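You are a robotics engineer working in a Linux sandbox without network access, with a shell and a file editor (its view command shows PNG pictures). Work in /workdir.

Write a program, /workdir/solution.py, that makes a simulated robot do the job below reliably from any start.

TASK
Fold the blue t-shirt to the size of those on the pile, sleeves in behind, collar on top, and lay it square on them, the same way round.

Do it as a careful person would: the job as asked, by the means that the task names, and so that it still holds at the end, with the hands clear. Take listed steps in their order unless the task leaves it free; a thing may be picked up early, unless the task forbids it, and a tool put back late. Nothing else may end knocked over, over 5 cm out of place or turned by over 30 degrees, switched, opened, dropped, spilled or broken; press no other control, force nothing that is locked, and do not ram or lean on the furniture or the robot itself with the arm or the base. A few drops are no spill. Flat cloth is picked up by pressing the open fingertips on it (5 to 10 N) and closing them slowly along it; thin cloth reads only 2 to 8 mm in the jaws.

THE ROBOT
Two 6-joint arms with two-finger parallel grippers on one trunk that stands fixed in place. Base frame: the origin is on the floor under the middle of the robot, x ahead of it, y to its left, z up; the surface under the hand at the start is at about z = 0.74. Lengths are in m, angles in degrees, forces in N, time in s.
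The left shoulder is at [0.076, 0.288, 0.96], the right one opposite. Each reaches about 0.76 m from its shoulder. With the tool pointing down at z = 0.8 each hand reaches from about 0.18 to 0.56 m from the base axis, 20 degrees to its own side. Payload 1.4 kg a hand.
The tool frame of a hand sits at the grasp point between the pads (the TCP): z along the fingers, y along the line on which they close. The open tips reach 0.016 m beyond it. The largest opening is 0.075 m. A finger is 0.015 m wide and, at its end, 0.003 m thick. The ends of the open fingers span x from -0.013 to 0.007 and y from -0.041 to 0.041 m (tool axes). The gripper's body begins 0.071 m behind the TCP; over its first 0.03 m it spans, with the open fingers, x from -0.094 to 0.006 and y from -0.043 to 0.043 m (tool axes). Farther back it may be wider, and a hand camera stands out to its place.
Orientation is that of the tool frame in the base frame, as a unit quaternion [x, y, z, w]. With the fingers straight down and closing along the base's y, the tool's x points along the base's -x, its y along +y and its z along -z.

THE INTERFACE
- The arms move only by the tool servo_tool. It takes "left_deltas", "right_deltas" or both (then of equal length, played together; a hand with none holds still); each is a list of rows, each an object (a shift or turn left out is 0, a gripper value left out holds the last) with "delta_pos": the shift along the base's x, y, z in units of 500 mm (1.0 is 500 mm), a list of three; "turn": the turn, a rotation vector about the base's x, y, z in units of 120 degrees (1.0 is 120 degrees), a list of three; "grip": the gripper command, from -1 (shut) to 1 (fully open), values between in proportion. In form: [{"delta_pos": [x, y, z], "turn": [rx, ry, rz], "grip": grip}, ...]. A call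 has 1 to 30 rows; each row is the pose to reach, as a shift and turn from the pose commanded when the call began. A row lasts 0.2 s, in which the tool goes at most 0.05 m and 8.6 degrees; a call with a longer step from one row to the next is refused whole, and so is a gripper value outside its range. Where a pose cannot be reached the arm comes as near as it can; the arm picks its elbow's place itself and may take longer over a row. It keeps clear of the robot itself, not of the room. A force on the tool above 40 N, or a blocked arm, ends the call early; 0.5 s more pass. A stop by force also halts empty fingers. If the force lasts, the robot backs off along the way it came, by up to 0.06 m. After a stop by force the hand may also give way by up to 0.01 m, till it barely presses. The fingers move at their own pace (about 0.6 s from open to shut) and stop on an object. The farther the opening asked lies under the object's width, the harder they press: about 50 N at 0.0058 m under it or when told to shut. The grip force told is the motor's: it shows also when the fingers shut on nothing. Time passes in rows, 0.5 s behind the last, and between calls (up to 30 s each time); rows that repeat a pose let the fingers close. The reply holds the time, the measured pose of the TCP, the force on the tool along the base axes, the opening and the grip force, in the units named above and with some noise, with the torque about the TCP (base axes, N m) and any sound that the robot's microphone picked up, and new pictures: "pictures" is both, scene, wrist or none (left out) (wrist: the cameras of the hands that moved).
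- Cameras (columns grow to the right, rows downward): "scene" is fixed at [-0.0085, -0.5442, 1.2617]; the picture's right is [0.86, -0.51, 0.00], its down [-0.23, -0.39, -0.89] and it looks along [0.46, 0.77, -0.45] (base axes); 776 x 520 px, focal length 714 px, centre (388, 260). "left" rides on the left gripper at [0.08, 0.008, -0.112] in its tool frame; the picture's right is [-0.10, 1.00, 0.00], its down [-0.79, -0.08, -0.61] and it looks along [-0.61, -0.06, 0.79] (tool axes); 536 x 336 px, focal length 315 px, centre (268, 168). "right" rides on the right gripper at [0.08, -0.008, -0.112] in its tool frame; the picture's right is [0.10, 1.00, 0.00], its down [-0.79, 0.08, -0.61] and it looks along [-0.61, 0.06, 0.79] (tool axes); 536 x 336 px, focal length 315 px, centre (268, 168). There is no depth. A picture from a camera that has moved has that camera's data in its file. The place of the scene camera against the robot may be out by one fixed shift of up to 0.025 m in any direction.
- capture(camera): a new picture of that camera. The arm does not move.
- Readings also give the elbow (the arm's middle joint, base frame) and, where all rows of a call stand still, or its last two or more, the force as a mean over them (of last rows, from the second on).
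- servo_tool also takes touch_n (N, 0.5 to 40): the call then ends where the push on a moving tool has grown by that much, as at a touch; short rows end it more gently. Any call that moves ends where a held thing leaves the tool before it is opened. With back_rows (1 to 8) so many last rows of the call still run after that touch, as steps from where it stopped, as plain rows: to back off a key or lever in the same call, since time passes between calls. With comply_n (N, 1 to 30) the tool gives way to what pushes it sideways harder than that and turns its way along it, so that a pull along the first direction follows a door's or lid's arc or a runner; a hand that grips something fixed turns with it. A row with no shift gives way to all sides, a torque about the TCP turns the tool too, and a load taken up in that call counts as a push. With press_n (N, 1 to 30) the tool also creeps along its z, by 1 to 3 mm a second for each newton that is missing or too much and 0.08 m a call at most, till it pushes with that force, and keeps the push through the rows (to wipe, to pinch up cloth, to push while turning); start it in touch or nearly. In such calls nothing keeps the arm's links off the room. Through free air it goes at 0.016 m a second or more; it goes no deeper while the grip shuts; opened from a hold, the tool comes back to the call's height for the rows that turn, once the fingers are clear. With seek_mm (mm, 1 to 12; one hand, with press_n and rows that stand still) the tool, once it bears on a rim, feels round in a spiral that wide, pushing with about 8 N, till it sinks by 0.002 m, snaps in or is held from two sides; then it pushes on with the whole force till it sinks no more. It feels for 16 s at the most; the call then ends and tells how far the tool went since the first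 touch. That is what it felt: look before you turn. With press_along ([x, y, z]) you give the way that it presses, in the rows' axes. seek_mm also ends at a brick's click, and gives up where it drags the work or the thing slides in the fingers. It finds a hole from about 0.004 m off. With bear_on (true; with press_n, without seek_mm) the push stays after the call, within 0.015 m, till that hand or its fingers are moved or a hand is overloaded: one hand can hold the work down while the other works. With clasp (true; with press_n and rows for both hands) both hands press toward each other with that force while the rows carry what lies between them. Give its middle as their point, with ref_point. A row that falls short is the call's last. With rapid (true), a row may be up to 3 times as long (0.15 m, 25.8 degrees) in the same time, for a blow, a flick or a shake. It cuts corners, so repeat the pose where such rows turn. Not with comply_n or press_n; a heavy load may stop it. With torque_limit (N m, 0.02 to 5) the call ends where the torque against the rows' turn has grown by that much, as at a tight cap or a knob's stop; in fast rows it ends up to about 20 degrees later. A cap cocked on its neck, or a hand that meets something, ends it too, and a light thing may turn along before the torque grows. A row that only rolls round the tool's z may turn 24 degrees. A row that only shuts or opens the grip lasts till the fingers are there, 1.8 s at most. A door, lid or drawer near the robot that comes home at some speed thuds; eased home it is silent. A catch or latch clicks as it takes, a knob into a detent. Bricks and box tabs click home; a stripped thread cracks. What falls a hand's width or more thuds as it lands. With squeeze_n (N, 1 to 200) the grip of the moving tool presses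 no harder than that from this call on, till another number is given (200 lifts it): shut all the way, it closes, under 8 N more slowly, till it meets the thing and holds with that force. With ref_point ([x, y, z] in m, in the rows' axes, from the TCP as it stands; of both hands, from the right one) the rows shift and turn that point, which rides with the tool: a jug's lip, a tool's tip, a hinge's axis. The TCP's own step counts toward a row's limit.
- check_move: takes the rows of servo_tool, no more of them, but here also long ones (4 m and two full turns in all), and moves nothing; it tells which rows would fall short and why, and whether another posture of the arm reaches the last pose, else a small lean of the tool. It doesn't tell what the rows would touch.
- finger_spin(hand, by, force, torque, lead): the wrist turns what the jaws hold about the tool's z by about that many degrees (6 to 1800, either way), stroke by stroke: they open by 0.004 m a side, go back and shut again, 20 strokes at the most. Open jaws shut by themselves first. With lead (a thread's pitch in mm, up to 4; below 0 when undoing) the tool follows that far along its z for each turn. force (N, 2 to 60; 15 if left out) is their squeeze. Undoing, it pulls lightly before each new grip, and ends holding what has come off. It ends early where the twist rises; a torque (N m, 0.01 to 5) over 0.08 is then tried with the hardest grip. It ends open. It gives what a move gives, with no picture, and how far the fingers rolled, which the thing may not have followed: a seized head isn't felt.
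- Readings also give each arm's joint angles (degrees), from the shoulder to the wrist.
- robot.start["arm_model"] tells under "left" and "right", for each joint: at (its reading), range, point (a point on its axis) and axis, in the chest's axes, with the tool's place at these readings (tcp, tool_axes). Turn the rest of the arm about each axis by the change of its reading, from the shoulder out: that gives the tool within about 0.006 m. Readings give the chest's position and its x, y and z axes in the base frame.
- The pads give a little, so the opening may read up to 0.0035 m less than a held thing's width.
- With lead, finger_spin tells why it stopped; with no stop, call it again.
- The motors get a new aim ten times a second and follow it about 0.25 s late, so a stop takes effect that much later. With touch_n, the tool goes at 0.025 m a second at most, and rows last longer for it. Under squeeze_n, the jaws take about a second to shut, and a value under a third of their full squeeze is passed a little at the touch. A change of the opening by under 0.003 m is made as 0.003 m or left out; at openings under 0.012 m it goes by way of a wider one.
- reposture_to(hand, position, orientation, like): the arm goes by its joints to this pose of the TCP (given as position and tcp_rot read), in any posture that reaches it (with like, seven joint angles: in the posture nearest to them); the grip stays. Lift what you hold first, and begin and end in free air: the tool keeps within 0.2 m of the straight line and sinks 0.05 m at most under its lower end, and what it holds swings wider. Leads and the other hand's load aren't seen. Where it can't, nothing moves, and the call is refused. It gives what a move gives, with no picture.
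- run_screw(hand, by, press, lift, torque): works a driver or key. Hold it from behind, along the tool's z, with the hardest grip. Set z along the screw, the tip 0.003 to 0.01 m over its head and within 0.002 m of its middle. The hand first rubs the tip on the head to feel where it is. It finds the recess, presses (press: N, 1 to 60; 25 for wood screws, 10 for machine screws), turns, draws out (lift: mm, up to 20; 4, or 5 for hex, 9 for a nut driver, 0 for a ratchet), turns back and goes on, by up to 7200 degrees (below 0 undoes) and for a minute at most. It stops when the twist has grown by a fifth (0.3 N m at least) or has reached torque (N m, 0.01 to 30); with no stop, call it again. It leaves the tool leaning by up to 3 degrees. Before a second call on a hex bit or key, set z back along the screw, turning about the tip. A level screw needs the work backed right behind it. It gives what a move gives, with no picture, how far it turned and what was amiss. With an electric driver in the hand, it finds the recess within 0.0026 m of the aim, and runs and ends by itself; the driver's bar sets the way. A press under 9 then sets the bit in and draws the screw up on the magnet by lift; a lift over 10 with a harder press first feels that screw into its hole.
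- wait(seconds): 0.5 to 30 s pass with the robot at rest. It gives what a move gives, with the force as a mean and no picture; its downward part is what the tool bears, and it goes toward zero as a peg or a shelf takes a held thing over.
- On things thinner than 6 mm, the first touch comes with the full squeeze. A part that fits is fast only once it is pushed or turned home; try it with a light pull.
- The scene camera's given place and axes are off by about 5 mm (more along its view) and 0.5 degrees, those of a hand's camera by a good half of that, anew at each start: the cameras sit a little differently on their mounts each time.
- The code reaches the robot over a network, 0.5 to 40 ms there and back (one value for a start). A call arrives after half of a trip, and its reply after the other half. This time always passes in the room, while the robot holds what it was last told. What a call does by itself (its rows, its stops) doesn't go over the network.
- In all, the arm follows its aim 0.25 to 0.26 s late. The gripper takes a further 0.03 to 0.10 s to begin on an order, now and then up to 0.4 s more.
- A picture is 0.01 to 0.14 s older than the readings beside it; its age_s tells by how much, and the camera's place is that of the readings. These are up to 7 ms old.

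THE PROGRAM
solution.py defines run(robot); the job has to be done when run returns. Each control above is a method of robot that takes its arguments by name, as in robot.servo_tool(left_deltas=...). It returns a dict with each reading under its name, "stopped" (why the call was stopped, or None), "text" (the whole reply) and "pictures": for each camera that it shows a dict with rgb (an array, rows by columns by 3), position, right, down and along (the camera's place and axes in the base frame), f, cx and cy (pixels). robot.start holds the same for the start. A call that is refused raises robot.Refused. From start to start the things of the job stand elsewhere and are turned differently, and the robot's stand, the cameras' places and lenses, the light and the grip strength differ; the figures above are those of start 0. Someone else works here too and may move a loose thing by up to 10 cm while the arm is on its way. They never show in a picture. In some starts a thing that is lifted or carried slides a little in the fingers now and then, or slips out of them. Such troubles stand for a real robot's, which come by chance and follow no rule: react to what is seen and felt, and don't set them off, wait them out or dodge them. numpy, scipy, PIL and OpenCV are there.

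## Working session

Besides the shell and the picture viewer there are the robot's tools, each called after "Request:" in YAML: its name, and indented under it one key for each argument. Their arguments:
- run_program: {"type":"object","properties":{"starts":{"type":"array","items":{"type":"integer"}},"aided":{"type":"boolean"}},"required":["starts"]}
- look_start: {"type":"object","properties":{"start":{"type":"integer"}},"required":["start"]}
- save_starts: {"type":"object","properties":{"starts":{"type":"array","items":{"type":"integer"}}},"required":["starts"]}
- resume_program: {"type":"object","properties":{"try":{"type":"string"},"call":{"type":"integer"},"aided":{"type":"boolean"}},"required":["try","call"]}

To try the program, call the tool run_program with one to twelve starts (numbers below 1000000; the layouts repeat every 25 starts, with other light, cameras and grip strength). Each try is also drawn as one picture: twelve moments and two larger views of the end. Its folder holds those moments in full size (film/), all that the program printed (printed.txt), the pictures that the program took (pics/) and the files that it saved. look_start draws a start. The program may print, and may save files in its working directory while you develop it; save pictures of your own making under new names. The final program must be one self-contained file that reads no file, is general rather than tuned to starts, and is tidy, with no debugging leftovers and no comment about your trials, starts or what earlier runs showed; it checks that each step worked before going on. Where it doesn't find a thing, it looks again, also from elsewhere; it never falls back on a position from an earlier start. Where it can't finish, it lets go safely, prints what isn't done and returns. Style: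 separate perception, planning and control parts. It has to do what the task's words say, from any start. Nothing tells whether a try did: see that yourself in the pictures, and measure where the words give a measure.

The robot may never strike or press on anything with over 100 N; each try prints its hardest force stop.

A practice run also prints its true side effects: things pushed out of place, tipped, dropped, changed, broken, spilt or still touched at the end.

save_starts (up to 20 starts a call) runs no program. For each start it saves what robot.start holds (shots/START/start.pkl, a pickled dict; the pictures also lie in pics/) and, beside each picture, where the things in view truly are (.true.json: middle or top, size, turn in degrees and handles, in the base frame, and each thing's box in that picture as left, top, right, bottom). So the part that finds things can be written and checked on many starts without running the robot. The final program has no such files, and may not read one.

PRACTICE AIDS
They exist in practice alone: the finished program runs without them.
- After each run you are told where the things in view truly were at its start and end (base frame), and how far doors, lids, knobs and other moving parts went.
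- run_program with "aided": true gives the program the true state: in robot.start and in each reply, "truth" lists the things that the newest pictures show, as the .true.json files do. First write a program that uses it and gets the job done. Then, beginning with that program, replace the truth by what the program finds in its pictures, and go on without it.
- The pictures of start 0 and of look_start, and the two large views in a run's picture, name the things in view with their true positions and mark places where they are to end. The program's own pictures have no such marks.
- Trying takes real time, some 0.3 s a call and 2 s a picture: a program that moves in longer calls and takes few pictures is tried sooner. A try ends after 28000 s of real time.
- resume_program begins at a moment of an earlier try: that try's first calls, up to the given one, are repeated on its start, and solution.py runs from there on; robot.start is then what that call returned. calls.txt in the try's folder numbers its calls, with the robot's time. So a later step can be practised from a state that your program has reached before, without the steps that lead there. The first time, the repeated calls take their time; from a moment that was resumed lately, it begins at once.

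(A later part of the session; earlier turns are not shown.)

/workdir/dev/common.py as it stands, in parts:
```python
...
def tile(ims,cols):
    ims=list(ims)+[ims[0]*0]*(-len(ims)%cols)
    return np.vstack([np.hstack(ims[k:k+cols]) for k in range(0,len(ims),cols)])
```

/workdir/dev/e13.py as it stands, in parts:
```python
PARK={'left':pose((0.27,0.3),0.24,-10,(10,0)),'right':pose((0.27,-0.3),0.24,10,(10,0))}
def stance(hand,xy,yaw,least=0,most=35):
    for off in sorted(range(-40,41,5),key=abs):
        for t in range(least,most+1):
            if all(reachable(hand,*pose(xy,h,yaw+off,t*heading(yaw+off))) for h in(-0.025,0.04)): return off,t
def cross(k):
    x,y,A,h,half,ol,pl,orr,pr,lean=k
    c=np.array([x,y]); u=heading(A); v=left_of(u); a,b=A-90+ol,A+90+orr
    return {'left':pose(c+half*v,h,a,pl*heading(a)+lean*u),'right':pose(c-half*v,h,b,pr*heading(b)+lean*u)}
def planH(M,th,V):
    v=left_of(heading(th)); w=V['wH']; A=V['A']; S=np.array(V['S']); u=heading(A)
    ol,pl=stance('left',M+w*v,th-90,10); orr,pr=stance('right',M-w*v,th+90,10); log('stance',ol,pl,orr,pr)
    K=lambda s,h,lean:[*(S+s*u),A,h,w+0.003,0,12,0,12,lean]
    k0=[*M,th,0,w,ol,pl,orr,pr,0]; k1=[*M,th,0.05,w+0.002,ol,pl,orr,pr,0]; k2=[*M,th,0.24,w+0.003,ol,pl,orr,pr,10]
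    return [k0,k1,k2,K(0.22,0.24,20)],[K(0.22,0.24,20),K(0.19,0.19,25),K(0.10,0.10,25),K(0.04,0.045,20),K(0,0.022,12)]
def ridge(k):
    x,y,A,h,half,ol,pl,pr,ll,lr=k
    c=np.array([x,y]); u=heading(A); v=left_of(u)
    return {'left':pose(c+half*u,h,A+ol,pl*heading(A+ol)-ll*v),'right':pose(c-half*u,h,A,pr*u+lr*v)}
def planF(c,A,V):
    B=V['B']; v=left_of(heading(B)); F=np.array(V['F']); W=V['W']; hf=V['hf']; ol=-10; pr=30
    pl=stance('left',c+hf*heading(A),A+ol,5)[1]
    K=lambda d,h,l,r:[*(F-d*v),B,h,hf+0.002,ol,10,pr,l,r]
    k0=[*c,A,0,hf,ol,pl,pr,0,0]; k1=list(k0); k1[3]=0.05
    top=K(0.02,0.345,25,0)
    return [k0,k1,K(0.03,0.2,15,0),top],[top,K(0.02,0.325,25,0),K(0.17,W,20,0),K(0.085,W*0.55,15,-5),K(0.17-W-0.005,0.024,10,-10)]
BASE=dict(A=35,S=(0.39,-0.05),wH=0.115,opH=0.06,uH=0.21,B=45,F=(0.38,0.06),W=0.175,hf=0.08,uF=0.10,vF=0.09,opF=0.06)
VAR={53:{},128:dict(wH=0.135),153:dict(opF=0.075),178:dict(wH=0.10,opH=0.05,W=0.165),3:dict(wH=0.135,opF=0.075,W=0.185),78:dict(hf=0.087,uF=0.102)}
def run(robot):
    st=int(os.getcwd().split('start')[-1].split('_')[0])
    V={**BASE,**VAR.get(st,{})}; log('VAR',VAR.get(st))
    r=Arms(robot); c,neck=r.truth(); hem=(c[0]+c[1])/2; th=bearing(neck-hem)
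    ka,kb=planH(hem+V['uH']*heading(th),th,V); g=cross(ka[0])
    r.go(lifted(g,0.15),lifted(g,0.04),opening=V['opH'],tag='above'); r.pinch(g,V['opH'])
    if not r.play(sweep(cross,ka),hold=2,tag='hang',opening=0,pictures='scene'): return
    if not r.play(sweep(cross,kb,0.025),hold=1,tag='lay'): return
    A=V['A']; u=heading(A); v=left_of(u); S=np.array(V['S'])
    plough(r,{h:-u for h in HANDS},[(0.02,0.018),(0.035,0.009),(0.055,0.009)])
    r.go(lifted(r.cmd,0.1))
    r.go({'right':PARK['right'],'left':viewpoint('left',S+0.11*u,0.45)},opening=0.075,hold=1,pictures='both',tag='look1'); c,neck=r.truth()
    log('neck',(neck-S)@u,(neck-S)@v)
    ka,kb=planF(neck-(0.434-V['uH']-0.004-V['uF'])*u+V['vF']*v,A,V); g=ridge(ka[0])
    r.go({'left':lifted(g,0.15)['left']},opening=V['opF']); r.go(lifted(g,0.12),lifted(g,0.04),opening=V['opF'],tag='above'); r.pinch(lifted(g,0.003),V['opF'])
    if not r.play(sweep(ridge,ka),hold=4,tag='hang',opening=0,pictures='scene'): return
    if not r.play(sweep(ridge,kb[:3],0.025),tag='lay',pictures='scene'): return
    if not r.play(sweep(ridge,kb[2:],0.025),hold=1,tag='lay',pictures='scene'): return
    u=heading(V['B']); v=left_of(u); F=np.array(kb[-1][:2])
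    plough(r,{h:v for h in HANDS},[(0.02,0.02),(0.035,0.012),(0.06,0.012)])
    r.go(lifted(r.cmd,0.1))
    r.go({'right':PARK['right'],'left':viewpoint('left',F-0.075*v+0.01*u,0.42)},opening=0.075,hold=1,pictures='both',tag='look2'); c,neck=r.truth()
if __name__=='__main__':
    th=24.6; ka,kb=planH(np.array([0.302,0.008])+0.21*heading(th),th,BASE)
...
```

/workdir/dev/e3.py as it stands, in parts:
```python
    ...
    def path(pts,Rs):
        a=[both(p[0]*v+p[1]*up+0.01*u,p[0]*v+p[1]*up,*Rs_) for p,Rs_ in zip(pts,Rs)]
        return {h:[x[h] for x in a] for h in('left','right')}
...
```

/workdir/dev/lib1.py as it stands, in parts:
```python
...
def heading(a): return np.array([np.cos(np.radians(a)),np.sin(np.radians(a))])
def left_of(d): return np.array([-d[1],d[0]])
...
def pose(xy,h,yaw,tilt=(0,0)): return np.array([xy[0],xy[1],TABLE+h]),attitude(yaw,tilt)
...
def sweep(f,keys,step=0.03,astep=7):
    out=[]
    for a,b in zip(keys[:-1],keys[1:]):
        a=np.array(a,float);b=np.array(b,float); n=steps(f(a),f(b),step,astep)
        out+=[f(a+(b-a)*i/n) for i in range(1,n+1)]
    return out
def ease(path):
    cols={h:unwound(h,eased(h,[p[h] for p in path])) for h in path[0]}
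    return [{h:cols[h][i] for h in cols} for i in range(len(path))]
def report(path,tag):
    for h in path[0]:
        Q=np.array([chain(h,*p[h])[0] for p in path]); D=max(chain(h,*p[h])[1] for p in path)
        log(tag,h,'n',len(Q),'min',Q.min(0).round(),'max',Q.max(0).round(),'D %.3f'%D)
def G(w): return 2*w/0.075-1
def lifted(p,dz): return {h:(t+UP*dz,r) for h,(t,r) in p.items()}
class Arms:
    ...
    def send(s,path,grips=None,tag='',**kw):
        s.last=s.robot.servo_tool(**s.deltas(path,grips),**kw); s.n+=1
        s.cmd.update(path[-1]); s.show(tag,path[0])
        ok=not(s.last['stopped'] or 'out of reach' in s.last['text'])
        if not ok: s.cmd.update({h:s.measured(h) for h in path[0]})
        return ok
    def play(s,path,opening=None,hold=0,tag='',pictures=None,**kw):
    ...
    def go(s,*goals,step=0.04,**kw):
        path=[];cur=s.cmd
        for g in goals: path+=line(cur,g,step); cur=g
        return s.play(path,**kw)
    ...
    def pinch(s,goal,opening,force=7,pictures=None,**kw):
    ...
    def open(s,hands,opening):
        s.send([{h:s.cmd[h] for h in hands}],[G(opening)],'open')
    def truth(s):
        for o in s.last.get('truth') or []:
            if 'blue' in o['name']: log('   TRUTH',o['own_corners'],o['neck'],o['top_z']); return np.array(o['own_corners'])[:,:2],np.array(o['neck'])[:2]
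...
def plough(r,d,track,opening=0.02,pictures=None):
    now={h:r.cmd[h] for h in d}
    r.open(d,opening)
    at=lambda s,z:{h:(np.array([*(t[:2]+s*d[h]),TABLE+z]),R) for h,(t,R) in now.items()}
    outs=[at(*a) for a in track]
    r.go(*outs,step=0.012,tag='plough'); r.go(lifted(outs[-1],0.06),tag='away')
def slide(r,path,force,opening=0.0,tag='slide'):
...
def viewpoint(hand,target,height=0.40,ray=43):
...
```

View /workdir/v/a.png

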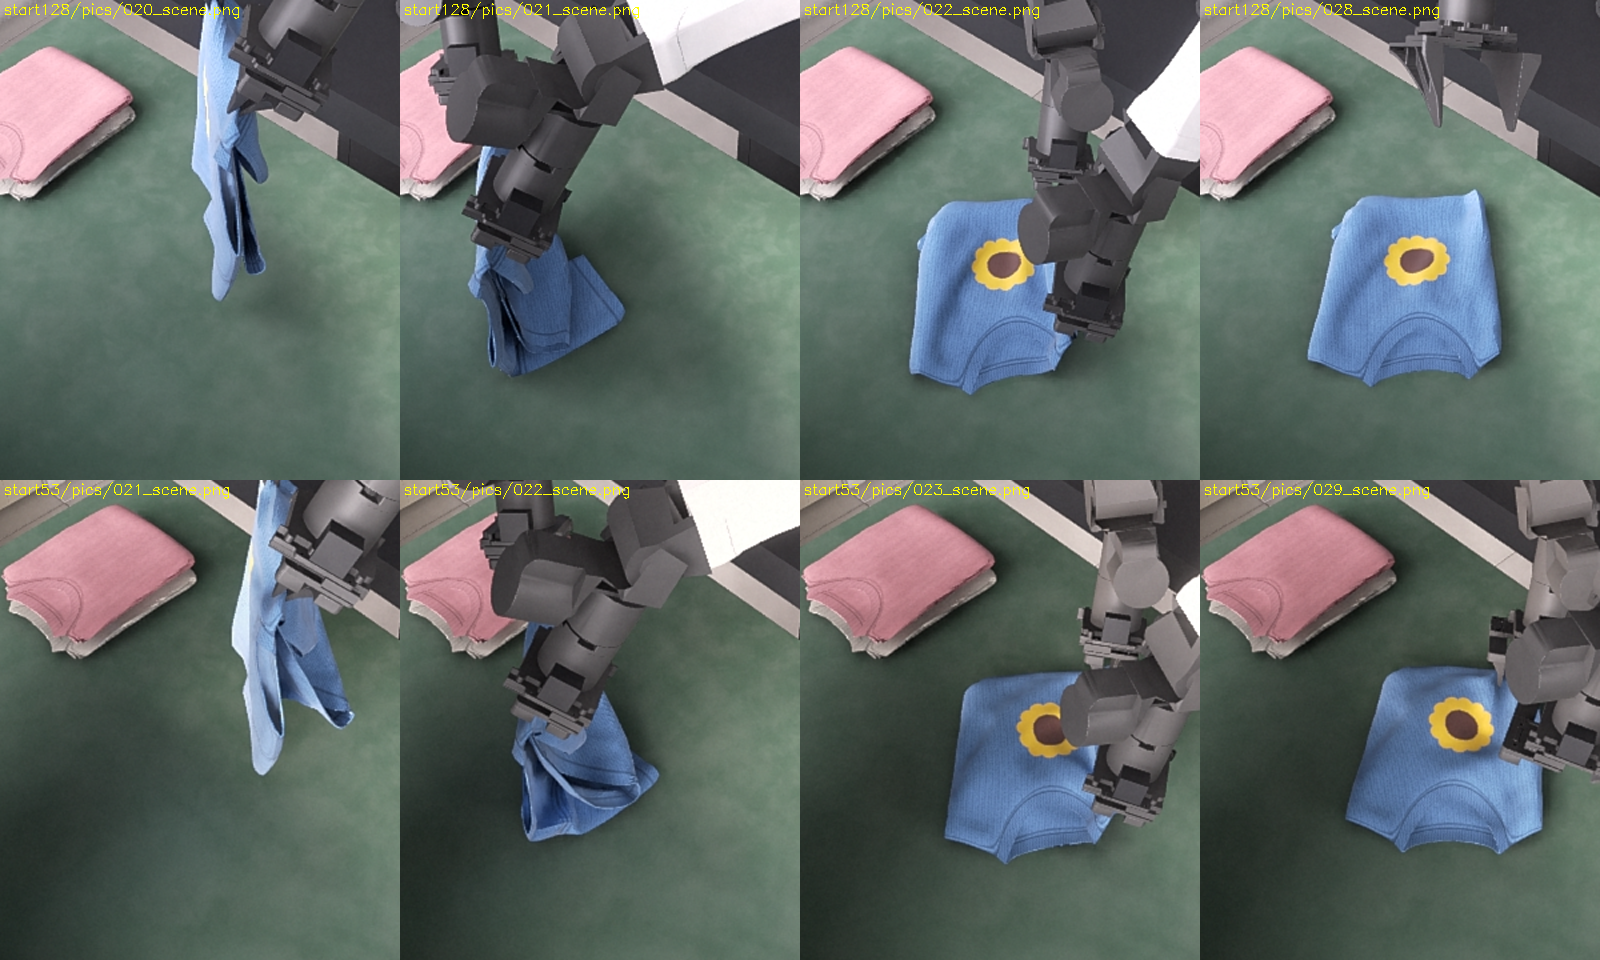

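```bash
cd /workdir; python - <<'E'
s=open('dev/e13.py').read()
a=s.index('def ridge'); 
s=s[:a]+'''def ridge(k):
    x,y,A,h,half,ol,pl,pr,ll,lr,dz=k
    c=np.array([x,y]); u=heading(A); v=left_of(u)
    return {'left':pose(c+half*u,h-dz/2,A+ol,pl*heading(A+ol)-ll*v),'right':pose(c-half*u,h+dz/2,A,pr*u+lr*v)}
def planF(c,A,V):
    B=V['B']; v=left_of(heading(B)); F=np.array(V['F']); W=V['W']; hf=V['hf']; ol=-10; pr=30; dz=V['dz']; de=V['de']; ex=V['ex']
    pl=stance('left',c+hf*heading(A),A+ol,5)[1]
    K=lambda d,h,l,r,dz,de,pr=30:[*(F-d*v),B+de,h,hf+0.002,ol,10,pr,l,r,dz]
    k0=[*c,A,0,hf,ol,pl,pr,0,0,0]; k1=list(k0); k1[3]=0.05
    top=K(0.02-ex,0.345,25,0,dz,de)
    return [k0,k1,K(0.03,0.2,15,0,0,0),top],[top,K(0.02-ex,0.325,25,0,dz,de),K(0.17-ex,W,20,0,dz,de)]+[K(0.17,W,20,0,dz,de)]*(ex>0)+[K(0.085,W*0.55,15,-5,0,de/2),K(0.17-W-0.005+V['fin'],0.024,10,-10,0,0,25)]
def one(k):
    return {'right':pose(k[:2],k[2],k[3],k[4:6])}
BASE=dict(A=35,S=(0.39,-0.05),wH=0.143,opH=0.06,uH=0.218,B=45,F=(0.42,0.07),W=0.165,hf=0.078,uF=0.098,vF=0.088,opF=0.065,dz=0,de=0,ex=0,fin=0,T='u',opT=0.06,inT=0.012,hT=0.10,relT='plough')
VAR={53:{},128:dict(de=15,T='v',inT=0.03,relT='spread'),153:dict(dz=0.03,inT=0.03,opT=0.075),178:dict(ex=0.06,T='v',inT=0.02,opT=0.045,relT='spread'),3:dict(de=15,W=0.155,inT=0.035,relT='spread'),78:dict(dz=0.03,ex=0.05,inT=0.0,opT=0.075),203:dict(W=0.145,fin=-0.03,inT=0.01,opT=0.045),228:dict(W=0.18,fin=0.03,T='v',inT=0.04,opT=0.075,relT='spread')}
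'''+s[s.index('def run'):s.index('if __name__')]+'''    B=V['B']; P=np.array([0.377,-0.335]); C=neck-0.10*u; E=P+[0.114+0.045+0.115,0]
    r.go({'left':PARK['left']})
    keys=[[*C,0.018,B,*(15*heading(B))],[0.56,-0.13,0.018,15,*(22*heading(15))],[*E,0.018,0,30,0]]
    slide(r,[one(keys[0])]+sweep(one,keys,0.015,3),4,opening=0.075)
    r.go({'right':viewpoint('right',E,0.36)},hold=1,pictures='both',tag='look3'); c,neck=r.truth()
    p=np.array([neck[0]-0.216+V['inT'],(neck[1]+E[1])/2]); h=V['hT']; xe=P[0]-0.114+(0.02 if V['T']=='u' else V['inT']); far=P[0]+0.114
    yaw,l0=(-90,8) if V['T']=='u' else (0,20)
    keys=[[*p,0,yaw,l0,0],[p[0]-0.005,p[1],0.04,yaw,l0,0],[far+0.025,p[1],h,yaw,15,0],[far-0.03,P[1],h,yaw,15,0],[far-0.10,P[1],0.078,yaw,10,0],[xe,P[1],0.068,yaw,0,0]]
    g=one(keys[0]); r.go(lifted(g,0.08),opening=V['opT'],tag='above'); r.pinch(lifted(g,0.006),V['opT'])
    if not r.play(sweep(one,keys[:4],0.015),tag='climb',pictures='both',opening=0): return
    if not r.play(sweep(one,keys[3:],0.015),hold=1,tag='drag',pictures='both'): return
    if V['relT']=='plough': plough(r,{'right':np.array([-1.,0])},[(0.02,0.066),(0.035,0.058),(0.05,0.058)])
    else:
        k=list(keys[-1]); k[2]=0.046; r.go(one(k),step=0.007,hold=2,tag='set')
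        n=8; r.send([lifted({'right':r.cmd['right']},0.0003*(i%2)) for i in range(n)],[G(V['opT']*(i+1)/n) for i in range(n)],'spread')
        r.go(lifted({'right':r.cmd['right']},0.08))
    r.go(lifted({'right':r.cmd['right']},0.06),{'right':viewpoint('right',P,0.44)},opening=0.075,hold=1,pictures='both',tag='look4'); r.truth()
if __name__=='__main__':
    th=24.6; ka,kb=planH(np.array([0.302,0.008])+0.218*heading(th),th,BASE)
    report(ease([cross(ka[0])]+sweep(cross,ka)),'a');report(ease(sweep(cross,kb)),'b')
    for st in(53,128,78):
        u=heading(35); ka,kb=planF(np.array(BASE['S'])+0.09*u+0.09*left_of(u),35,{**BASE,**VAR[st]})
        report(ease([ridge(ka[0])]+sweep(ridge,ka)),'a');report(ease(sweep(ridge,kb)),'b')
'''
s=s.replace("sweep(ridge,kb[:3],0.025)","sweep(ridge,kb[:-2],0.025)").replace("sweep(ridge,kb[2:],0.025)","sweep(ridge,kb[-3:],0.025)")
open('dev/e14.py','w').write(s)
E
cat dev/lib1.py dev/e14.py > solution.py; rm -f log.txt; python solution.py; cut -c1-130 log.txt
```

```text
stance 0 10 -30 31
   ease right [ 0  0  2  0  0  2  2  2  4  7 10 13 16 18 20 22 24]
a left n 17 min [-21.  17.  75.  31.  -8.  36.] max [-12.  40. 103.  68.  10.  53.] D 0.445
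a right n 17 min [  22.   42.   40.   43.   16. -100.] max [ 23.  72.  50.  60.  27. -55.] D 0.503
   ease right [16 13 10  7  4  1  0  0  0  0  0  0]
b left n 12 min [-50.  17.  86.  18.  11.   7.] max [-24.  27. 121.  52.  21.  34.] D 0.418
b right n 12 min [  16.   37.   46.   27.   15. -107.] max [  22.   50.  102.   48.   18. -100.] D 0.496
a left n 14 min [-21.  29.  40.  47.  -3. -55.] max [-18.  56.  73.  80.   4. -46.] D 0.503
a right n 14 min [42. 16. 49. -0. -8. -3.] max [ 51.  37. 114.  77.   2.  14.] D 0.492
   ease left [ 0  0  0  0  0  2  4  7 10  7  4  1  0  0  0  0  0]
b left n 17 min [-26.  27.  40.  29.  -3. -60.] max [-18.  54.  94.  73.   4. -54.] D 0.503
b right n 17 min [ 22.  18.  59.  12. -12. -20.] max [ 51.  36. 109.  70.  11.   3.] D 0.477
a left n 14 min [-21.  21.  55.  47.   2. -68.] max [-20.  56.  73.  75.   5. -46.] D 0.483
a right n 14 min [ 38.  16.  43.  -0.  -8. -19.] max [ 51.  37. 114.  81.  11.  14.] D 0.499
   ease left [0 0 0 0 0 0 0 2 4 2 0 0 0 0 0 0 0 0]
b left n 18 min [-27.  19.  43.  29.   4. -75.] max [-20.  54.  94.  69.   8. -54.] D 0.500
b right n 18 min [ 18.  22.  54.  12. -12. -38.] max [ 51.  36. 110.  74.  20.   3.] D 0.485
   ease right [0 0 0 0 0 0 0 0 0 0 0 0 0 0 2]
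a left n 15 min [-21.  16.  67.  47.  -5. -55.] max [-14.  56.  73.  69.   4. -46.] D 0.462
a right n 15 min [42. 16. 45. -0. -8. -3.] max [ 51.  37. 114.  78.   2.  14.] D 0.497
   ease left [0 0 0 0 0 0 0 0 2 5 8 6 3 0 0 0 0 0 0 0]
b left n 20 min [-26.  14.  43.  29.  -5. -60.] max [-14.  57.  94.  64.   4. -51.] D 0.500
b right n 20 min [ 22.  17.  51.  12. -12. -20.] max [ 51.  36. 109.  75.  11.   5.] D 0.490
```

Request:
run_program:
  starts: [53,128,153,178,3,78,203,228]
  aided: true

```text
start 53: the program crashed; ended at 124 s after 36 calls; force stops 0; side effects: none; picture: runs/021_start53/film.png
truly, at the start (base frame, m): blue t-shirt middle [0.513, 0.104, 0.742], its own corners (two of the hem, then the upper outer ends) [[0.233, 0.159, 0.742], [0.371, -0.144, 0.742], [0.722, -0.078, 0.743], [0.512, 0.381, 0.743]], the middle of its top edge [0.697, 0.188, 0.742], 100% lying open; folded pink t-shirt middle [0.377, -0.335, 0.771], turned -89.0 degrees; folded cream t-shirt middle [0.387, -0.331, 0.75], turned -91.0 degrees; red oak leaf middle [0.332, 0.52, 0.753], turned -90.0 degrees; leaf rest middle [0.375, 0.52, 0.746], turned -90.0 degrees; green salal leaf middle [0.247, 0.52, 0.753], turned -90.0 degrees; yellow beech leaf middle [0.417, 0.52, 0.753], turned -90.0 degrees; press lid middle [0.502, 0.52, 0.758], turned -90.0 degrees
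truly, at the end (base frame, m): blue t-shirt middle [0.387, -0.311, 0.795], its own corners (two of the hem, then the upper outer ends) [[0.469, -0.323, 0.781], [0.464, -0.361, 0.792], [0.468, -0.303, 0.78], [0.39, -0.35, 0.8]], the middle of its top edge [0.471, -0.364, 0.805], 24% lying open; folded pink t-shirt middle [0.348, -0.34, 0.771], turned -84.0 degrees; folded cream t-shirt middle [0.377, -0.331, 0.75], turned -90.0 degrees; green salal leaf middle [0.247, 0.52, 0.753], turned -90.0 degrees; red oak leaf middle [0.332, 0.52, 0.753], turned -90.0 degrees; leaf rest middle [0.375, 0.52, 0.746], turned -90.0 degrees
Traceback (most recent call last):
  File "solution.py", line 250, in run
    r.go(lifted({'right':r.cmd['right']},0.06),{'right':viewpoint('right',P,0.44)},opening=0.075,hold=1,pictures='both',tag='look4'); r.truth()
    ~~~~^^^^^^^^^^^^^^^^^^^^^^^^^^^^^^^^^^^^^^^^^^^^^^^^^^^^^^^^^^^^^^^^^^^^^^^^^^^^^^^^^^^^^^^^^^^^^^^^^^^^^^^^^^^^^^^^^^^^^^^^^^^^
  File "solution.py", line 116, in go
    for g in goals: path+=line(cur,g,step); cur=g
                          ~~~~^^^^^^^^^^^^
  File "solution.py", line 55, in line
    n=steps(a,b,step,astep)
  File "solution.py", line 53, in steps
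    return max(1,*[int(np.ceil(max(np.linalg.norm(a[h][0]-b[h][0])/step,np.linalg.norm(turn_between(a[h][1],b[h][1]))/astep))) for h in b])
                                                          ~~~~^^^
TypeError: 'NoneType' object is not subscriptable

start 128: the program crashed; ended at 126 s after 39 calls; force stops 0; side effects: none; picture: runs/021_start128/film.png
truly, at the start (base frame, m): blue t-shirt middle [0.513, 0.104, 0.742], its own corners (two of the hem, then the upper outer ends) [[0.233, 0.159, 0.742], [0.371, -0.144, 0.742], [0.722, -0.078, 0.743], [0.512, 0.381, 0.743]], the middle of its top edge [0.697, 0.188, 0.742], 100% lying open; folded pink t-shirt middle [0.377, -0.335, 0.771], turned -89.0 degrees; folded cream t-shirt middle [0.387, -0.331, 0.75], turned -91.0 degrees; red oak leaf middle [0.332, 0.52, 0.753], turned -90.0 degrees; green salal leaf middle [0.247, 0.52, 0.753], turned -90.0 degrees; leaf rest middle [0.375, 0.52, 0.746], turned -90.0 degrees; yellow beech leaf middle [0.417, 0.52, 0.753], turned -90.0 degrees; press lid middle [0.502, 0.52, 0.758], turned -90.0 degrees
truly, at the end (base frame, m): blue t-shirt middle [0.39, -0.318, 0.793], its own corners (two of the hem, then the upper outer ends) [[0.47, -0.329, 0.763], [0.442, -0.351, 0.777], [0.4, -0.294, 0.783], [0.42, -0.338, 0.792]], the middle of its top edge [0.467, -0.364, 0.788], 24% lying open; folded pink t-shirt middle [0.316, -0.339, 0.771], turned -84.0 degrees; folded cream t-shirt middle [0.37, -0.33, 0.75], turned -89.0 degrees; green salal leaf middle [0.247, 0.52, 0.753], turned -90.0 degrees; red oak leaf middle [0.332, 0.52, 0.753], turned -90.0 degrees; leaf rest middle [0.375, 0.52, 0.746], turned -90.0 degrees
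Traceback (most recent call last):
  File "solution.py", line 250, in run
    r.go(lifted({'right':r.cmd['right']},0.06),{'right':viewpoint('right',P,0.44)},opening=0.075,hold=1,pictures='both',tag='look4'); r.truth()
    ~~~~^^^^^^^^^^^^^^^^^^^^^^^^^^^^^^^^^^^^^^^^^^^^^^^^^^^^^^^^^^^^^^^^^^^^^^^^^^^^^^^^^^^^^^^^^^^^^^^^^^^^^^^^^^^^^^^^^^^^^^^^^^^^
  File "solution.py", line 116, in go
    for g in goals: path+=line(cur,g,step); cur=g
                          ~~~~^^^^^^^^^^^^
  File "solution.py", line 55, in line
    n=steps(a,b,step,astep)
  File "solution.py", line 53, in steps
    return max(1,*[int(np.ceil(max(np.linalg.norm(a[h][0]-b[h][0])/step,np.linalg.norm(turn_between(a[h][1],b[h][1]))/astep))) for h in b])
                                                          ~~~~^^^
TypeError: 'NoneType' object is not subscriptable

start 153: the program crashed; ended at 124 s after 37 calls; force stops 0; side effects: tee is still touched; picture: runs/021_start153/film.png
truly, at the start (base frame, m): blue t-shirt middle [0.513, 0.104, 0.742], its own corners (two of the hem, then the upper outer ends) [[0.233, 0.159, 0.742], [0.371, -0.144, 0.742], [0.722, -0.078, 0.743], [0.512, 0.381, 0.743]], the middle of its top edge [0.697, 0.188, 0.742], 100% lying open; folded pink t-shirt middle [0.377, -0.335, 0.771], turned -89.0 degrees; folded cream t-shirt middle [0.387, -0.331, 0.75], turned -91.0 degrees; red oak leaf middle [0.332, 0.52, 0.753], turned -90.0 degrees; leaf rest middle [0.375, 0.52, 0.746], turned -90.0 degrees; green salal leaf middle [0.247, 0.52, 0.753], turned -90.0 degrees; press lid middle [0.502, 0.52, 0.758], turned -90.0 degrees
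truly, at the end (base frame, m): blue t-shirt middle [0.313, -0.313, 0.815], its own corners (two of the hem, then the upper outer ends) [[0.432, -0.318, 0.783], [0.357, -0.33, 0.783], [0.331, -0.29, 0.787], [0.346, -0.333, 0.79]], the middle of its top edge [0.389, -0.347, 0.783], 21% lying open; folded pink t-shirt middle [0.359, -0.336, 0.771], turned -89.0 degrees; folded cream t-shirt middle [0.383, -0.331, 0.75], turned -91.0 degrees; green salal leaf middle [0.247, 0.52, 0.753], turned -90.0 degrees; red oak leaf middle [0.332, 0.52, 0.753], turned -90.0 degrees; leaf rest middle [0.375, 0.52, 0.746], turned -90.0 degrees; press lid middle [0.502, 0.52, 0.758], turned -90.0 degrees
Traceback (most recent call last):
  File "solution.py", line 250, in run
    r.go(lifted({'right':r.cmd['right']},0.06),{'right':viewpoint('right',P,0.44)},opening=0.075,hold=1,pictures='both',tag='look4'); r.truth()
    ~~~~^^^^^^^^^^^^^^^^^^^^^^^^^^^^^^^^^^^^^^^^^^^^^^^^^^^^^^^^^^^^^^^^^^^^^^^^^^^^^^^^^^^^^^^^^^^^^^^^^^^^^^^^^^^^^^^^^^^^^^^^^^^^
  File "solution.py", line 116, in go
    for g in goals: path+=line(cur,g,step); cur=g
                          ~~~~^^^^^^^^^^^^
  File "solution.py", line 55, in line
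    n=steps(a,b,step,astep)
  File "solution.py", line 53, in steps
    return max(1,*[int(np.ceil(max(np.linalg.norm(a[h][0]-b[h][0])/step,np.linalg.norm(turn_between(a[h][1],b[h][1]))/astep))) for h in b])
                                                          ~~~~^^^
TypeError: 'NoneType' object is not subscriptable

start 178: the program crashed; ended at 124 s after 36 calls; force stops 0; side effects: none; picture: runs/021_start178/film.png
truly, at the start (base frame, m): blue t-shirt middle [0.513, 0.104, 0.742], its own corners (two of the hem, then the upper outer ends) [[0.233, 0.159, 0.742], [0.371, -0.144, 0.742], [0.722, -0.078, 0.743], [0.512, 0.381, 0.743]], the middle of its top edge [0.697, 0.188, 0.742], 100% lying open; folded pink t-shirt middle [0.377, -0.335, 0.771], turned -89.0 degrees; folded cream t-shirt middle [0.387, -0.33, 0.75], turned -91.0 degrees; red oak leaf middle [0.332, 0.52, 0.753], turned -90.0 degrees; leaf rest middle [0.374, 0.52, 0.746], turned -90.0 degrees; yellow beech leaf middle [0.417, 0.52, 0.753], turned -90.0 degrees; green salal leaf middle [0.247, 0.52, 0.753], turned -90.0 degrees; press lid middle [0.502, 0.52, 0.758], turned -90.0 degrees
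truly, at the end (base frame, m): blue t-shirt middle [0.395, -0.306, 0.794], its own corners (two of the hem, then the upper outer ends) [[0.468, -0.307, 0.782], [0.487, -0.343, 0.785], [0.501, -0.271, 0.76], [0.415, -0.316, 0.791]], the middle of its top edge [0.478, -0.351, 0.788], 24% lying open; folded pink t-shirt middle [0.347, -0.341, 0.771], turned -81.0 degrees; folded cream t-shirt middle [0.383, -0.33, 0.75], turned -90.0 degrees; green salal leaf middle [0.247, 0.52, 0.753], turned -90.0 degrees; red oak leaf middle [0.332, 0.52, 0.753], turned -90.0 degrees; leaf rest middle [0.374, 0.52, 0.746], turned -90.0 degrees; yellow beech leaf middle [0.417, 0.52, 0.753], turned -90.0 degrees
Traceback (most recent call last):
  File "solution.py", line 250, in run
    r.go(lifted({'right':r.cmd['right']},0.06),{'right':viewpoint('right',P,0.44)},opening=0.075,hold=1,pictures='both',tag='look4'); r.truth()
    ~~~~^^^^^^^^^^^^^^^^^^^^^^^^^^^^^^^^^^^^^^^^^^^^^^^^^^^^^^^^^^^^^^^^^^^^^^^^^^^^^^^^^^^^^^^^^^^^^^^^^^^^^^^^^^^^^^^^^^^^^^^^^^^^
  File "solution.py", line 116, in go
    for g in goals: path+=line(cur,g,step); cur=g
                          ~~~~^^^^^^^^^^^^
  File "solution.py", line 55, in line
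    n=steps(a,b,step,astep)
  File "solution.py", line 53, in steps
    return max(1,*[int(np.ceil(max(np.linalg.norm(a[h][0]-b[h][0])/step,np.linalg.norm(turn_between(a[h][1],b[h][1]))/astep))) for h in b])
                                                          ~~~~^^^
TypeError: 'NoneType' object is not subscriptable

start 3: the program crashed; ended at 123 s after 38 calls; force stops 0; side effects: none; picture: runs/021_start3/film.png
truly, at the start (base frame, m): blue t-shirt middle [0.513, 0.104, 0.742], its own corners (two of the hem, then the upper outer ends) [[0.233, 0.159, 0.742], [0.371, -0.144, 0.742], [0.722, -0.078, 0.743], [0.512, 0.381, 0.743]], the middle of its top edge [0.697, 0.188, 0.742], 100% lying open; folded pink t-shirt middle [0.377, -0.335, 0.771], turned -89.0 degrees; folded cream t-shirt middle [0.387, -0.331, 0.75], turned -91.0 degrees
truly, at the end (base frame, m): blue t-shirt middle [0.361, -0.316, 0.799], its own corners (two of the hem, then the upper outer ends) [[0.407, -0.306, 0.798], [0.436, -0.324, 0.793], [0.437, -0.32, 0.789], [0.354, -0.352, 0.807]], the middle of its top edge [0.456, -0.36, 0.793], 23% lying open; folded pink t-shirt middle [0.373, -0.335, 0.771], turned -88.0 degrees
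Traceback (most recent call last):
  File "solution.py", line 250, in run
    r.go(lifted({'right':r.cmd['right']},0.06),{'right':viewpoint('right',P,0.44)},opening=0.075,hold=1,pictures='both',tag='look4'); r.truth()
    ~~~~^^^^^^^^^^^^^^^^^^^^^^^^^^^^^^^^^^^^^^^^^^^^^^^^^^^^^^^^^^^^^^^^^^^^^^^^^^^^^^^^^^^^^^^^^^^^^^^^^^^^^^^^^^^^^^^^^^^^^^^^^^^^
  File "solution.py", line 116, in go
    for g in goals: path+=line(cur,g,step); cur=g
                          ~~~~^^^^^^^^^^^^
  File "solution.py", line 55, in line
    n=steps(a,b,step,astep)
  File "solution.py", line 53, in steps
    return max(1,*[int(np.ceil(max(np.linalg.norm(a[h][0]-b[h][0])/step,np.linalg.norm(turn_between(a[h][1],b[h][1]))/astep))) for h in b])
                                                          ~~~~^^^
TypeError: 'NoneType' object is not subscriptable

start 78: the program crashed; ended at 128 s after 37 calls; force stops 0; side effects: none; picture: runs/021_start78/film.png
truly, at the start (base frame, m): blue t-shirt middle [0.513, 0.104, 0.742], its own corners (two of the hem, then the upper outer ends) [[0.233, 0.159, 0.742], [0.371, -0.144, 0.742], [0.722, -0.078, 0.743], [0.512, 0.381, 0.743]], the middle of its top edge [0.697, 0.188, 0.742], 100% lying open; folded pink t-shirt middle [0.377, -0.335, 0.771], turned -89.0 degrees; folded cream t-shirt middle [0.387, -0.33, 0.75], turned -91.0 degrees; green salal leaf middle [0.247, 0.52, 0.753], turned -90.0 degrees; leaf rest middle [0.374, 0.52, 0.746], turned -90.0 degrees; yellow beech leaf middle [0.417, 0.52, 0.753], turned -90.0 degrees; press lid middle [0.502, 0.52, 0.758], turned -90.0 degrees
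truly, at the end (base frame, m): blue t-shirt middle [0.332, -0.308, 0.79], its own corners (two of the hem, then the upper outer ends) [[0.411, -0.335, 0.786], [0.403, -0.337, 0.786], [0.403, -0.265, 0.788], [0.325, -0.364, 0.791]], the middle of its top edge [0.429, -0.367, 0.783], 26% lying open; folded pink t-shirt middle [0.361, -0.338, 0.771], turned -86.0 degrees; folded cream t-shirt middle [0.382, -0.331, 0.75], turned -90.0 degrees; green salal leaf middle [0.247, 0.52, 0.753], turned -90.0 degrees; leaf rest middle [0.374, 0.52, 0.746], turned -90.0 degrees
Traceback (most recent call last):
  File "solution.py", line 250, in run
    r.go(lifted({'right':r.cmd['right']},0.06),{'right':viewpoint('right',P,0.44)},opening=0.075,hold=1,pictures='both',tag='look4'); r.truth()
    ~~~~^^^^^^^^^^^^^^^^^^^^^^^^^^^^^^^^^^^^^^^^^^^^^^^^^^^^^^^^^^^^^^^^^^^^^^^^^^^^^^^^^^^^^^^^^^^^^^^^^^^^^^^^^^^^^^^^^^^^^^^^^^^^
  File "solution.py", line 116, in go
    for g in goals: path+=line(cur,g,step); cur=g
                          ~~~~^^^^^^^^^^^^
  File "solution.py", line 55, in line
    n=steps(a,b,step,astep)
  File "solution.py", line 53, in steps
    return max(1,*[int(np.ceil(max(np.linalg.norm(a[h][0]-b[h][0])/step,np.linalg.norm(turn_between(a[h][1],b[h][1]))/astep))) for h in b])
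                                                          ~~~~^^^
TypeError: 'NoneType' object is not subscriptable

start 203: the program crashed; ended at 133 s after 38 calls; force stops 0; side effects: none; picture: runs/021_start203/film.png
truly, at the start (base frame, m): blue t-shirt middle [0.513, 0.104, 0.742], its own corners (two of the hem, then the upper outer ends) [[0.233, 0.159, 0.742], [0.371, -0.144, 0.742], [0.722, -0.078, 0.743], [0.512, 0.381, 0.743]], the middle of its top edge [0.697, 0.188, 0.742], 100% lying open; folded pink t-shirt middle [0.377, -0.335, 0.771], turned -89.0 degrees; leaf rest middle [0.375, 0.52, 0.746], turned -90.0 degrees; yellow beech leaf middle [0.417, 0.52, 0.753], turned -90.0 degrees; folded cream t-shirt middle [0.387, -0.331, 0.75], turned -91.0 degrees; press lid middle [0.502, 0.52, 0.758], turned -90.0 degrees
truly, at the end (base frame, m): blue t-shirt middle [0.39, -0.332, 0.791], its own corners (two of the hem, then the upper outer ends) [[0.381, -0.349, 0.793], [0.405, -0.358, 0.787], [0.457, -0.378, 0.784], [0.518, -0.314, 0.743]], the middle of its top edge [0.468, -0.354, 0.776], 31% lying open; folded pink t-shirt middle [0.352, -0.339, 0.771], turned -87.0 degrees; folded cream t-shirt middle [0.379, -0.331, 0.75], turned -91.0 degrees
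Traceback (most recent call last):
  File "solution.py", line 250, in run
    r.go(lifted({'right':r.cmd['right']},0.06),{'right':viewpoint('right',P,0.44)},opening=0.075,hold=1,pictures='both',tag='look4'); r.truth()
    ~~~~^^^^^^^^^^^^^^^^^^^^^^^^^^^^^^^^^^^^^^^^^^^^^^^^^^^^^^^^^^^^^^^^^^^^^^^^^^^^^^^^^^^^^^^^^^^^^^^^^^^^^^^^^^^^^^^^^^^^^^^^^^^^
  File "solution.py", line 116, in go
    for g in goals: path+=line(cur,g,step); cur=g
                          ~~~~^^^^^^^^^^^^
  File "solution.py", line 55, in line
    n=steps(a,b,step,astep)
  File "solution.py", line 53, in steps
    return max(1,*[int(np.ceil(max(np.linalg.norm(a[h][0]-b[h][0])/step,np.linalg.norm(turn_between(a[h][1],b[h][1]))/astep))) for h in b])
                                                          ~~~~^^^
TypeError: 'NoneType' object is not subscriptable

start 228: the program crashed; ended at 115 s after 36 calls; force stops 0; side effects: none; picture: runs/021_start228/film.png
truly, at the start (base frame, m): blue t-shirt middle [0.513, 0.104, 0.742], its own corners (two of the hem, then the upper outer ends) [[0.233, 0.159, 0.742], [0.371, -0.144, 0.742], [0.722, -0.078, 0.743], [0.512, 0.381, 0.743]], the middle of its top edge [0.697, 0.188, 0.742], 100% lying open; red oak leaf middle [0.332, 0.52, 0.753], turned -90.0 degrees; yellow beech leaf middle [0.417, 0.52, 0.753], turned -90.0 degrees; leaf rest middle [0.374, 0.52, 0.746], turned -90.0 degrees; press lid middle [0.502, 0.52, 0.758], turned -90.0 degrees; green salal leaf middle [0.247, 0.52, 0.753], turned -90.0 degrees; folded pink t-shirt middle [0.377, -0.335, 0.771], turned -89.0 degrees; folded cream t-shirt middle [0.387, -0.33, 0.75], turned -91.0 degrees
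truly, at the end (base frame, m): blue t-shirt middle [0.369, -0.314, 0.799], its own corners (two of the hem, then the upper outer ends) [[0.448, -0.316, 0.809], [0.453, -0.35, 0.785], [0.423, -0.324, 0.791], [0.384, -0.342, 0.808]], the middle of its top edge [0.466, -0.329, 0.817], 22% lying open; folded pink t-shirt middle [0.369, -0.335, 0.771], turned -87.0 degrees; folded cream t-shirt middle [0.385, -0.33, 0.75], turned -91.0 degrees; green salal leaf middle [0.247, 0.52, 0.753], turned -90.0 degrees; red oak leaf middle [0.332, 0.52, 0.753], turned -90.0 degrees
Traceback (most recent call last):
  File "solution.py", line 250, in run
    r.go(lifted({'right':r.cmd['right']},0.06),{'right':viewpoint('right',P,0.44)},opening=0.075,hold=1,pictures='both',tag='look4'); r.truth()
    ~~~~^^^^^^^^^^^^^^^^^^^^^^^^^^^^^^^^^^^^^^^^^^^^^^^^^^^^^^^^^^^^^^^^^^^^^^^^^^^^^^^^^^^^^^^^^^^^^^^^^^^^^^^^^^^^^^^^^^^^^^^^^^^^
  File "solution.py", line 116, in go
    for g in goals: path+=line(cur,g,step); cur=g
                          ~~~~^^^^^^^^^^^^
  File "solution.py", line 55, in line
    n=steps(a,b,step,astep)
  File "solution.py", line 53, in steps
    return max(1,*[int(np.ceil(max(np.linalg.norm(a[h][0]-b[h][0])/step,np.linalg.norm(turn_between(a[h][1],b[h][1]))/astep))) for h in b])
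                                                          ~~~~^^^
TypeError: 'NoneType' object is not subscriptable
```

```bash
cd /workdir; S="53 128 153 178 3 78 203 228"; for s in $S; do echo == $s; grep -E -A2 "^\[close" runs/021_start$s/log.txt | grep -o "gap.*" | tr '\n' ';'; echo; grep -E ">>" runs/021_start$s/log.txt | cut -c1-150; done; python dev/top.py 021 left -1 0.46 0.02 45 0.755 0.4 $S
```

```text
== 53
gap 0.0032 37.8;gap 0.0025 50.2;gap 0.0051 49.7;gap 0.0089 22.1;gap 0.0079 10.2;
== 128
gap 0.0031 50.0;gap 0.0025 46.1;gap 0.0053 42.8;gap 0.0056 50.0;gap 0.0076 2.0;
     >> stopped in row 7 (right hand): the held thing left the tool; the commanded pose is now the measured one
== 153
gap 0.0029 49.7;gap 0.002 49.9;gap 0.0048 41.4;gap 0.0079 8.8;gap 0.0095 50.3;
== 178
gap 0.0029 49.6;gap 0.0029 49.8;gap 0.0081 5.6;gap 0.0081 6.7;gap 0.0064 9.9;
== 3
gap 0.003 48.3;gap 0.0026 50.1;gap 0.0043 43.3;gap 0.0083 8.0;gap 0.0121 42.2;
== 78
gap 0.0033 38.4;gap 0.0033 36.3;gap 0.0054 42.6;gap 0.009 8.8;gap 0.0078 31.5;
== 203
gap 0.0032 50.4;gap 0.0029 35.0;gap 0.0042 50.2;gap 0.0084 6.5;gap 0.0044 49.4;
== 228
gap 0.0029 49.8;gap 0.0026 41.1;gap 0.0064 10.8;gap 0.0074 13.6;gap 0.0109 50.3;
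```

View /workdir/v/a.png

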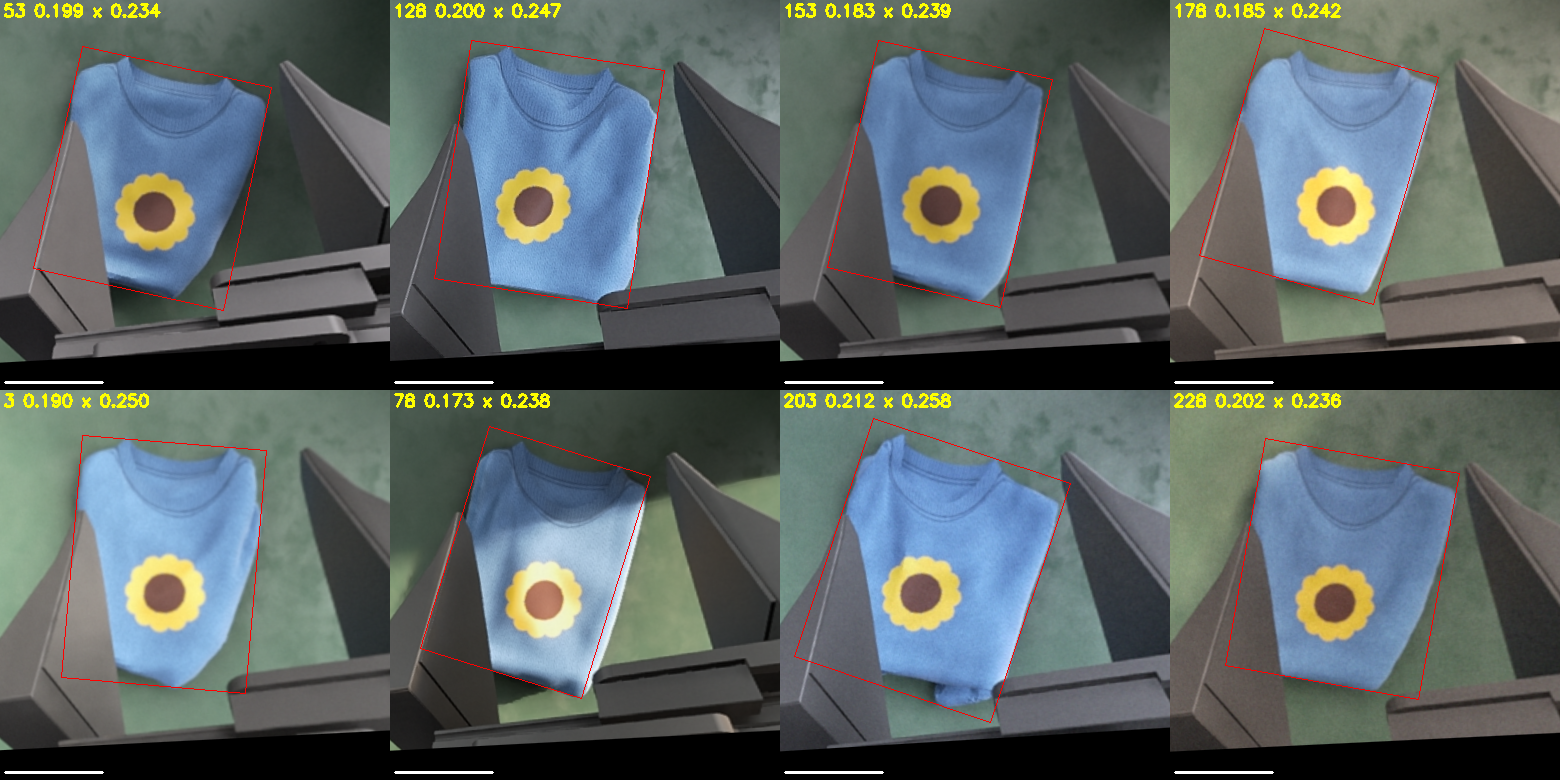

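```bash
cd /workdir; python - <<'E'
import cv2,glob,numpy as np,sys
sys.path.insert(0,'dev'); from common import tile
ims=[]
for s,(x,y) in ((53,(60,60)),(128,(0,90)),(178,(0,150)),(3,(330,0))):
    fs=sorted(glob.glob(f'runs/021_start{s}/pics/*_scene.png'))[-3:]+sorted(glob.glob(f'runs/021_start{s}/film/*'))[-1:]
    print(fs[-1],cv2.imread(fs[-1]).shape)
    for f in fs:
        im=cv2.imread(f); im=cv2.resize(im,(776,520))[y:y+270,x:x+330]; im=cv2.resize(im,(440,360),interpolation=cv2.INTER_CUBIC); cv2.putText(im,f[9:],(3,14),0,0.5,(0,255,255),1); ims.append(im)
cv2.imwrite('v/a.png',tile(ims[:12],4))
E
ls runs/021_start53/film
```

```text
runs/021_start53/film/11_124s.png (400, 640, 3)
runs/021_start128/film/11_126s.png (400, 640, 3)
runs/021_start178/film/11_124s.png (400, 640, 3)
runs/021_start3/film/11_123s.png (400, 640, 3)
00_0s.png
01_15s.png
02_26s.png
03_32s.png
04_51s.png
05_58s.png
06_71s.png
07_87s.png
08_99s.png
09_110s.png
10_116s.png
11_124s.png
```

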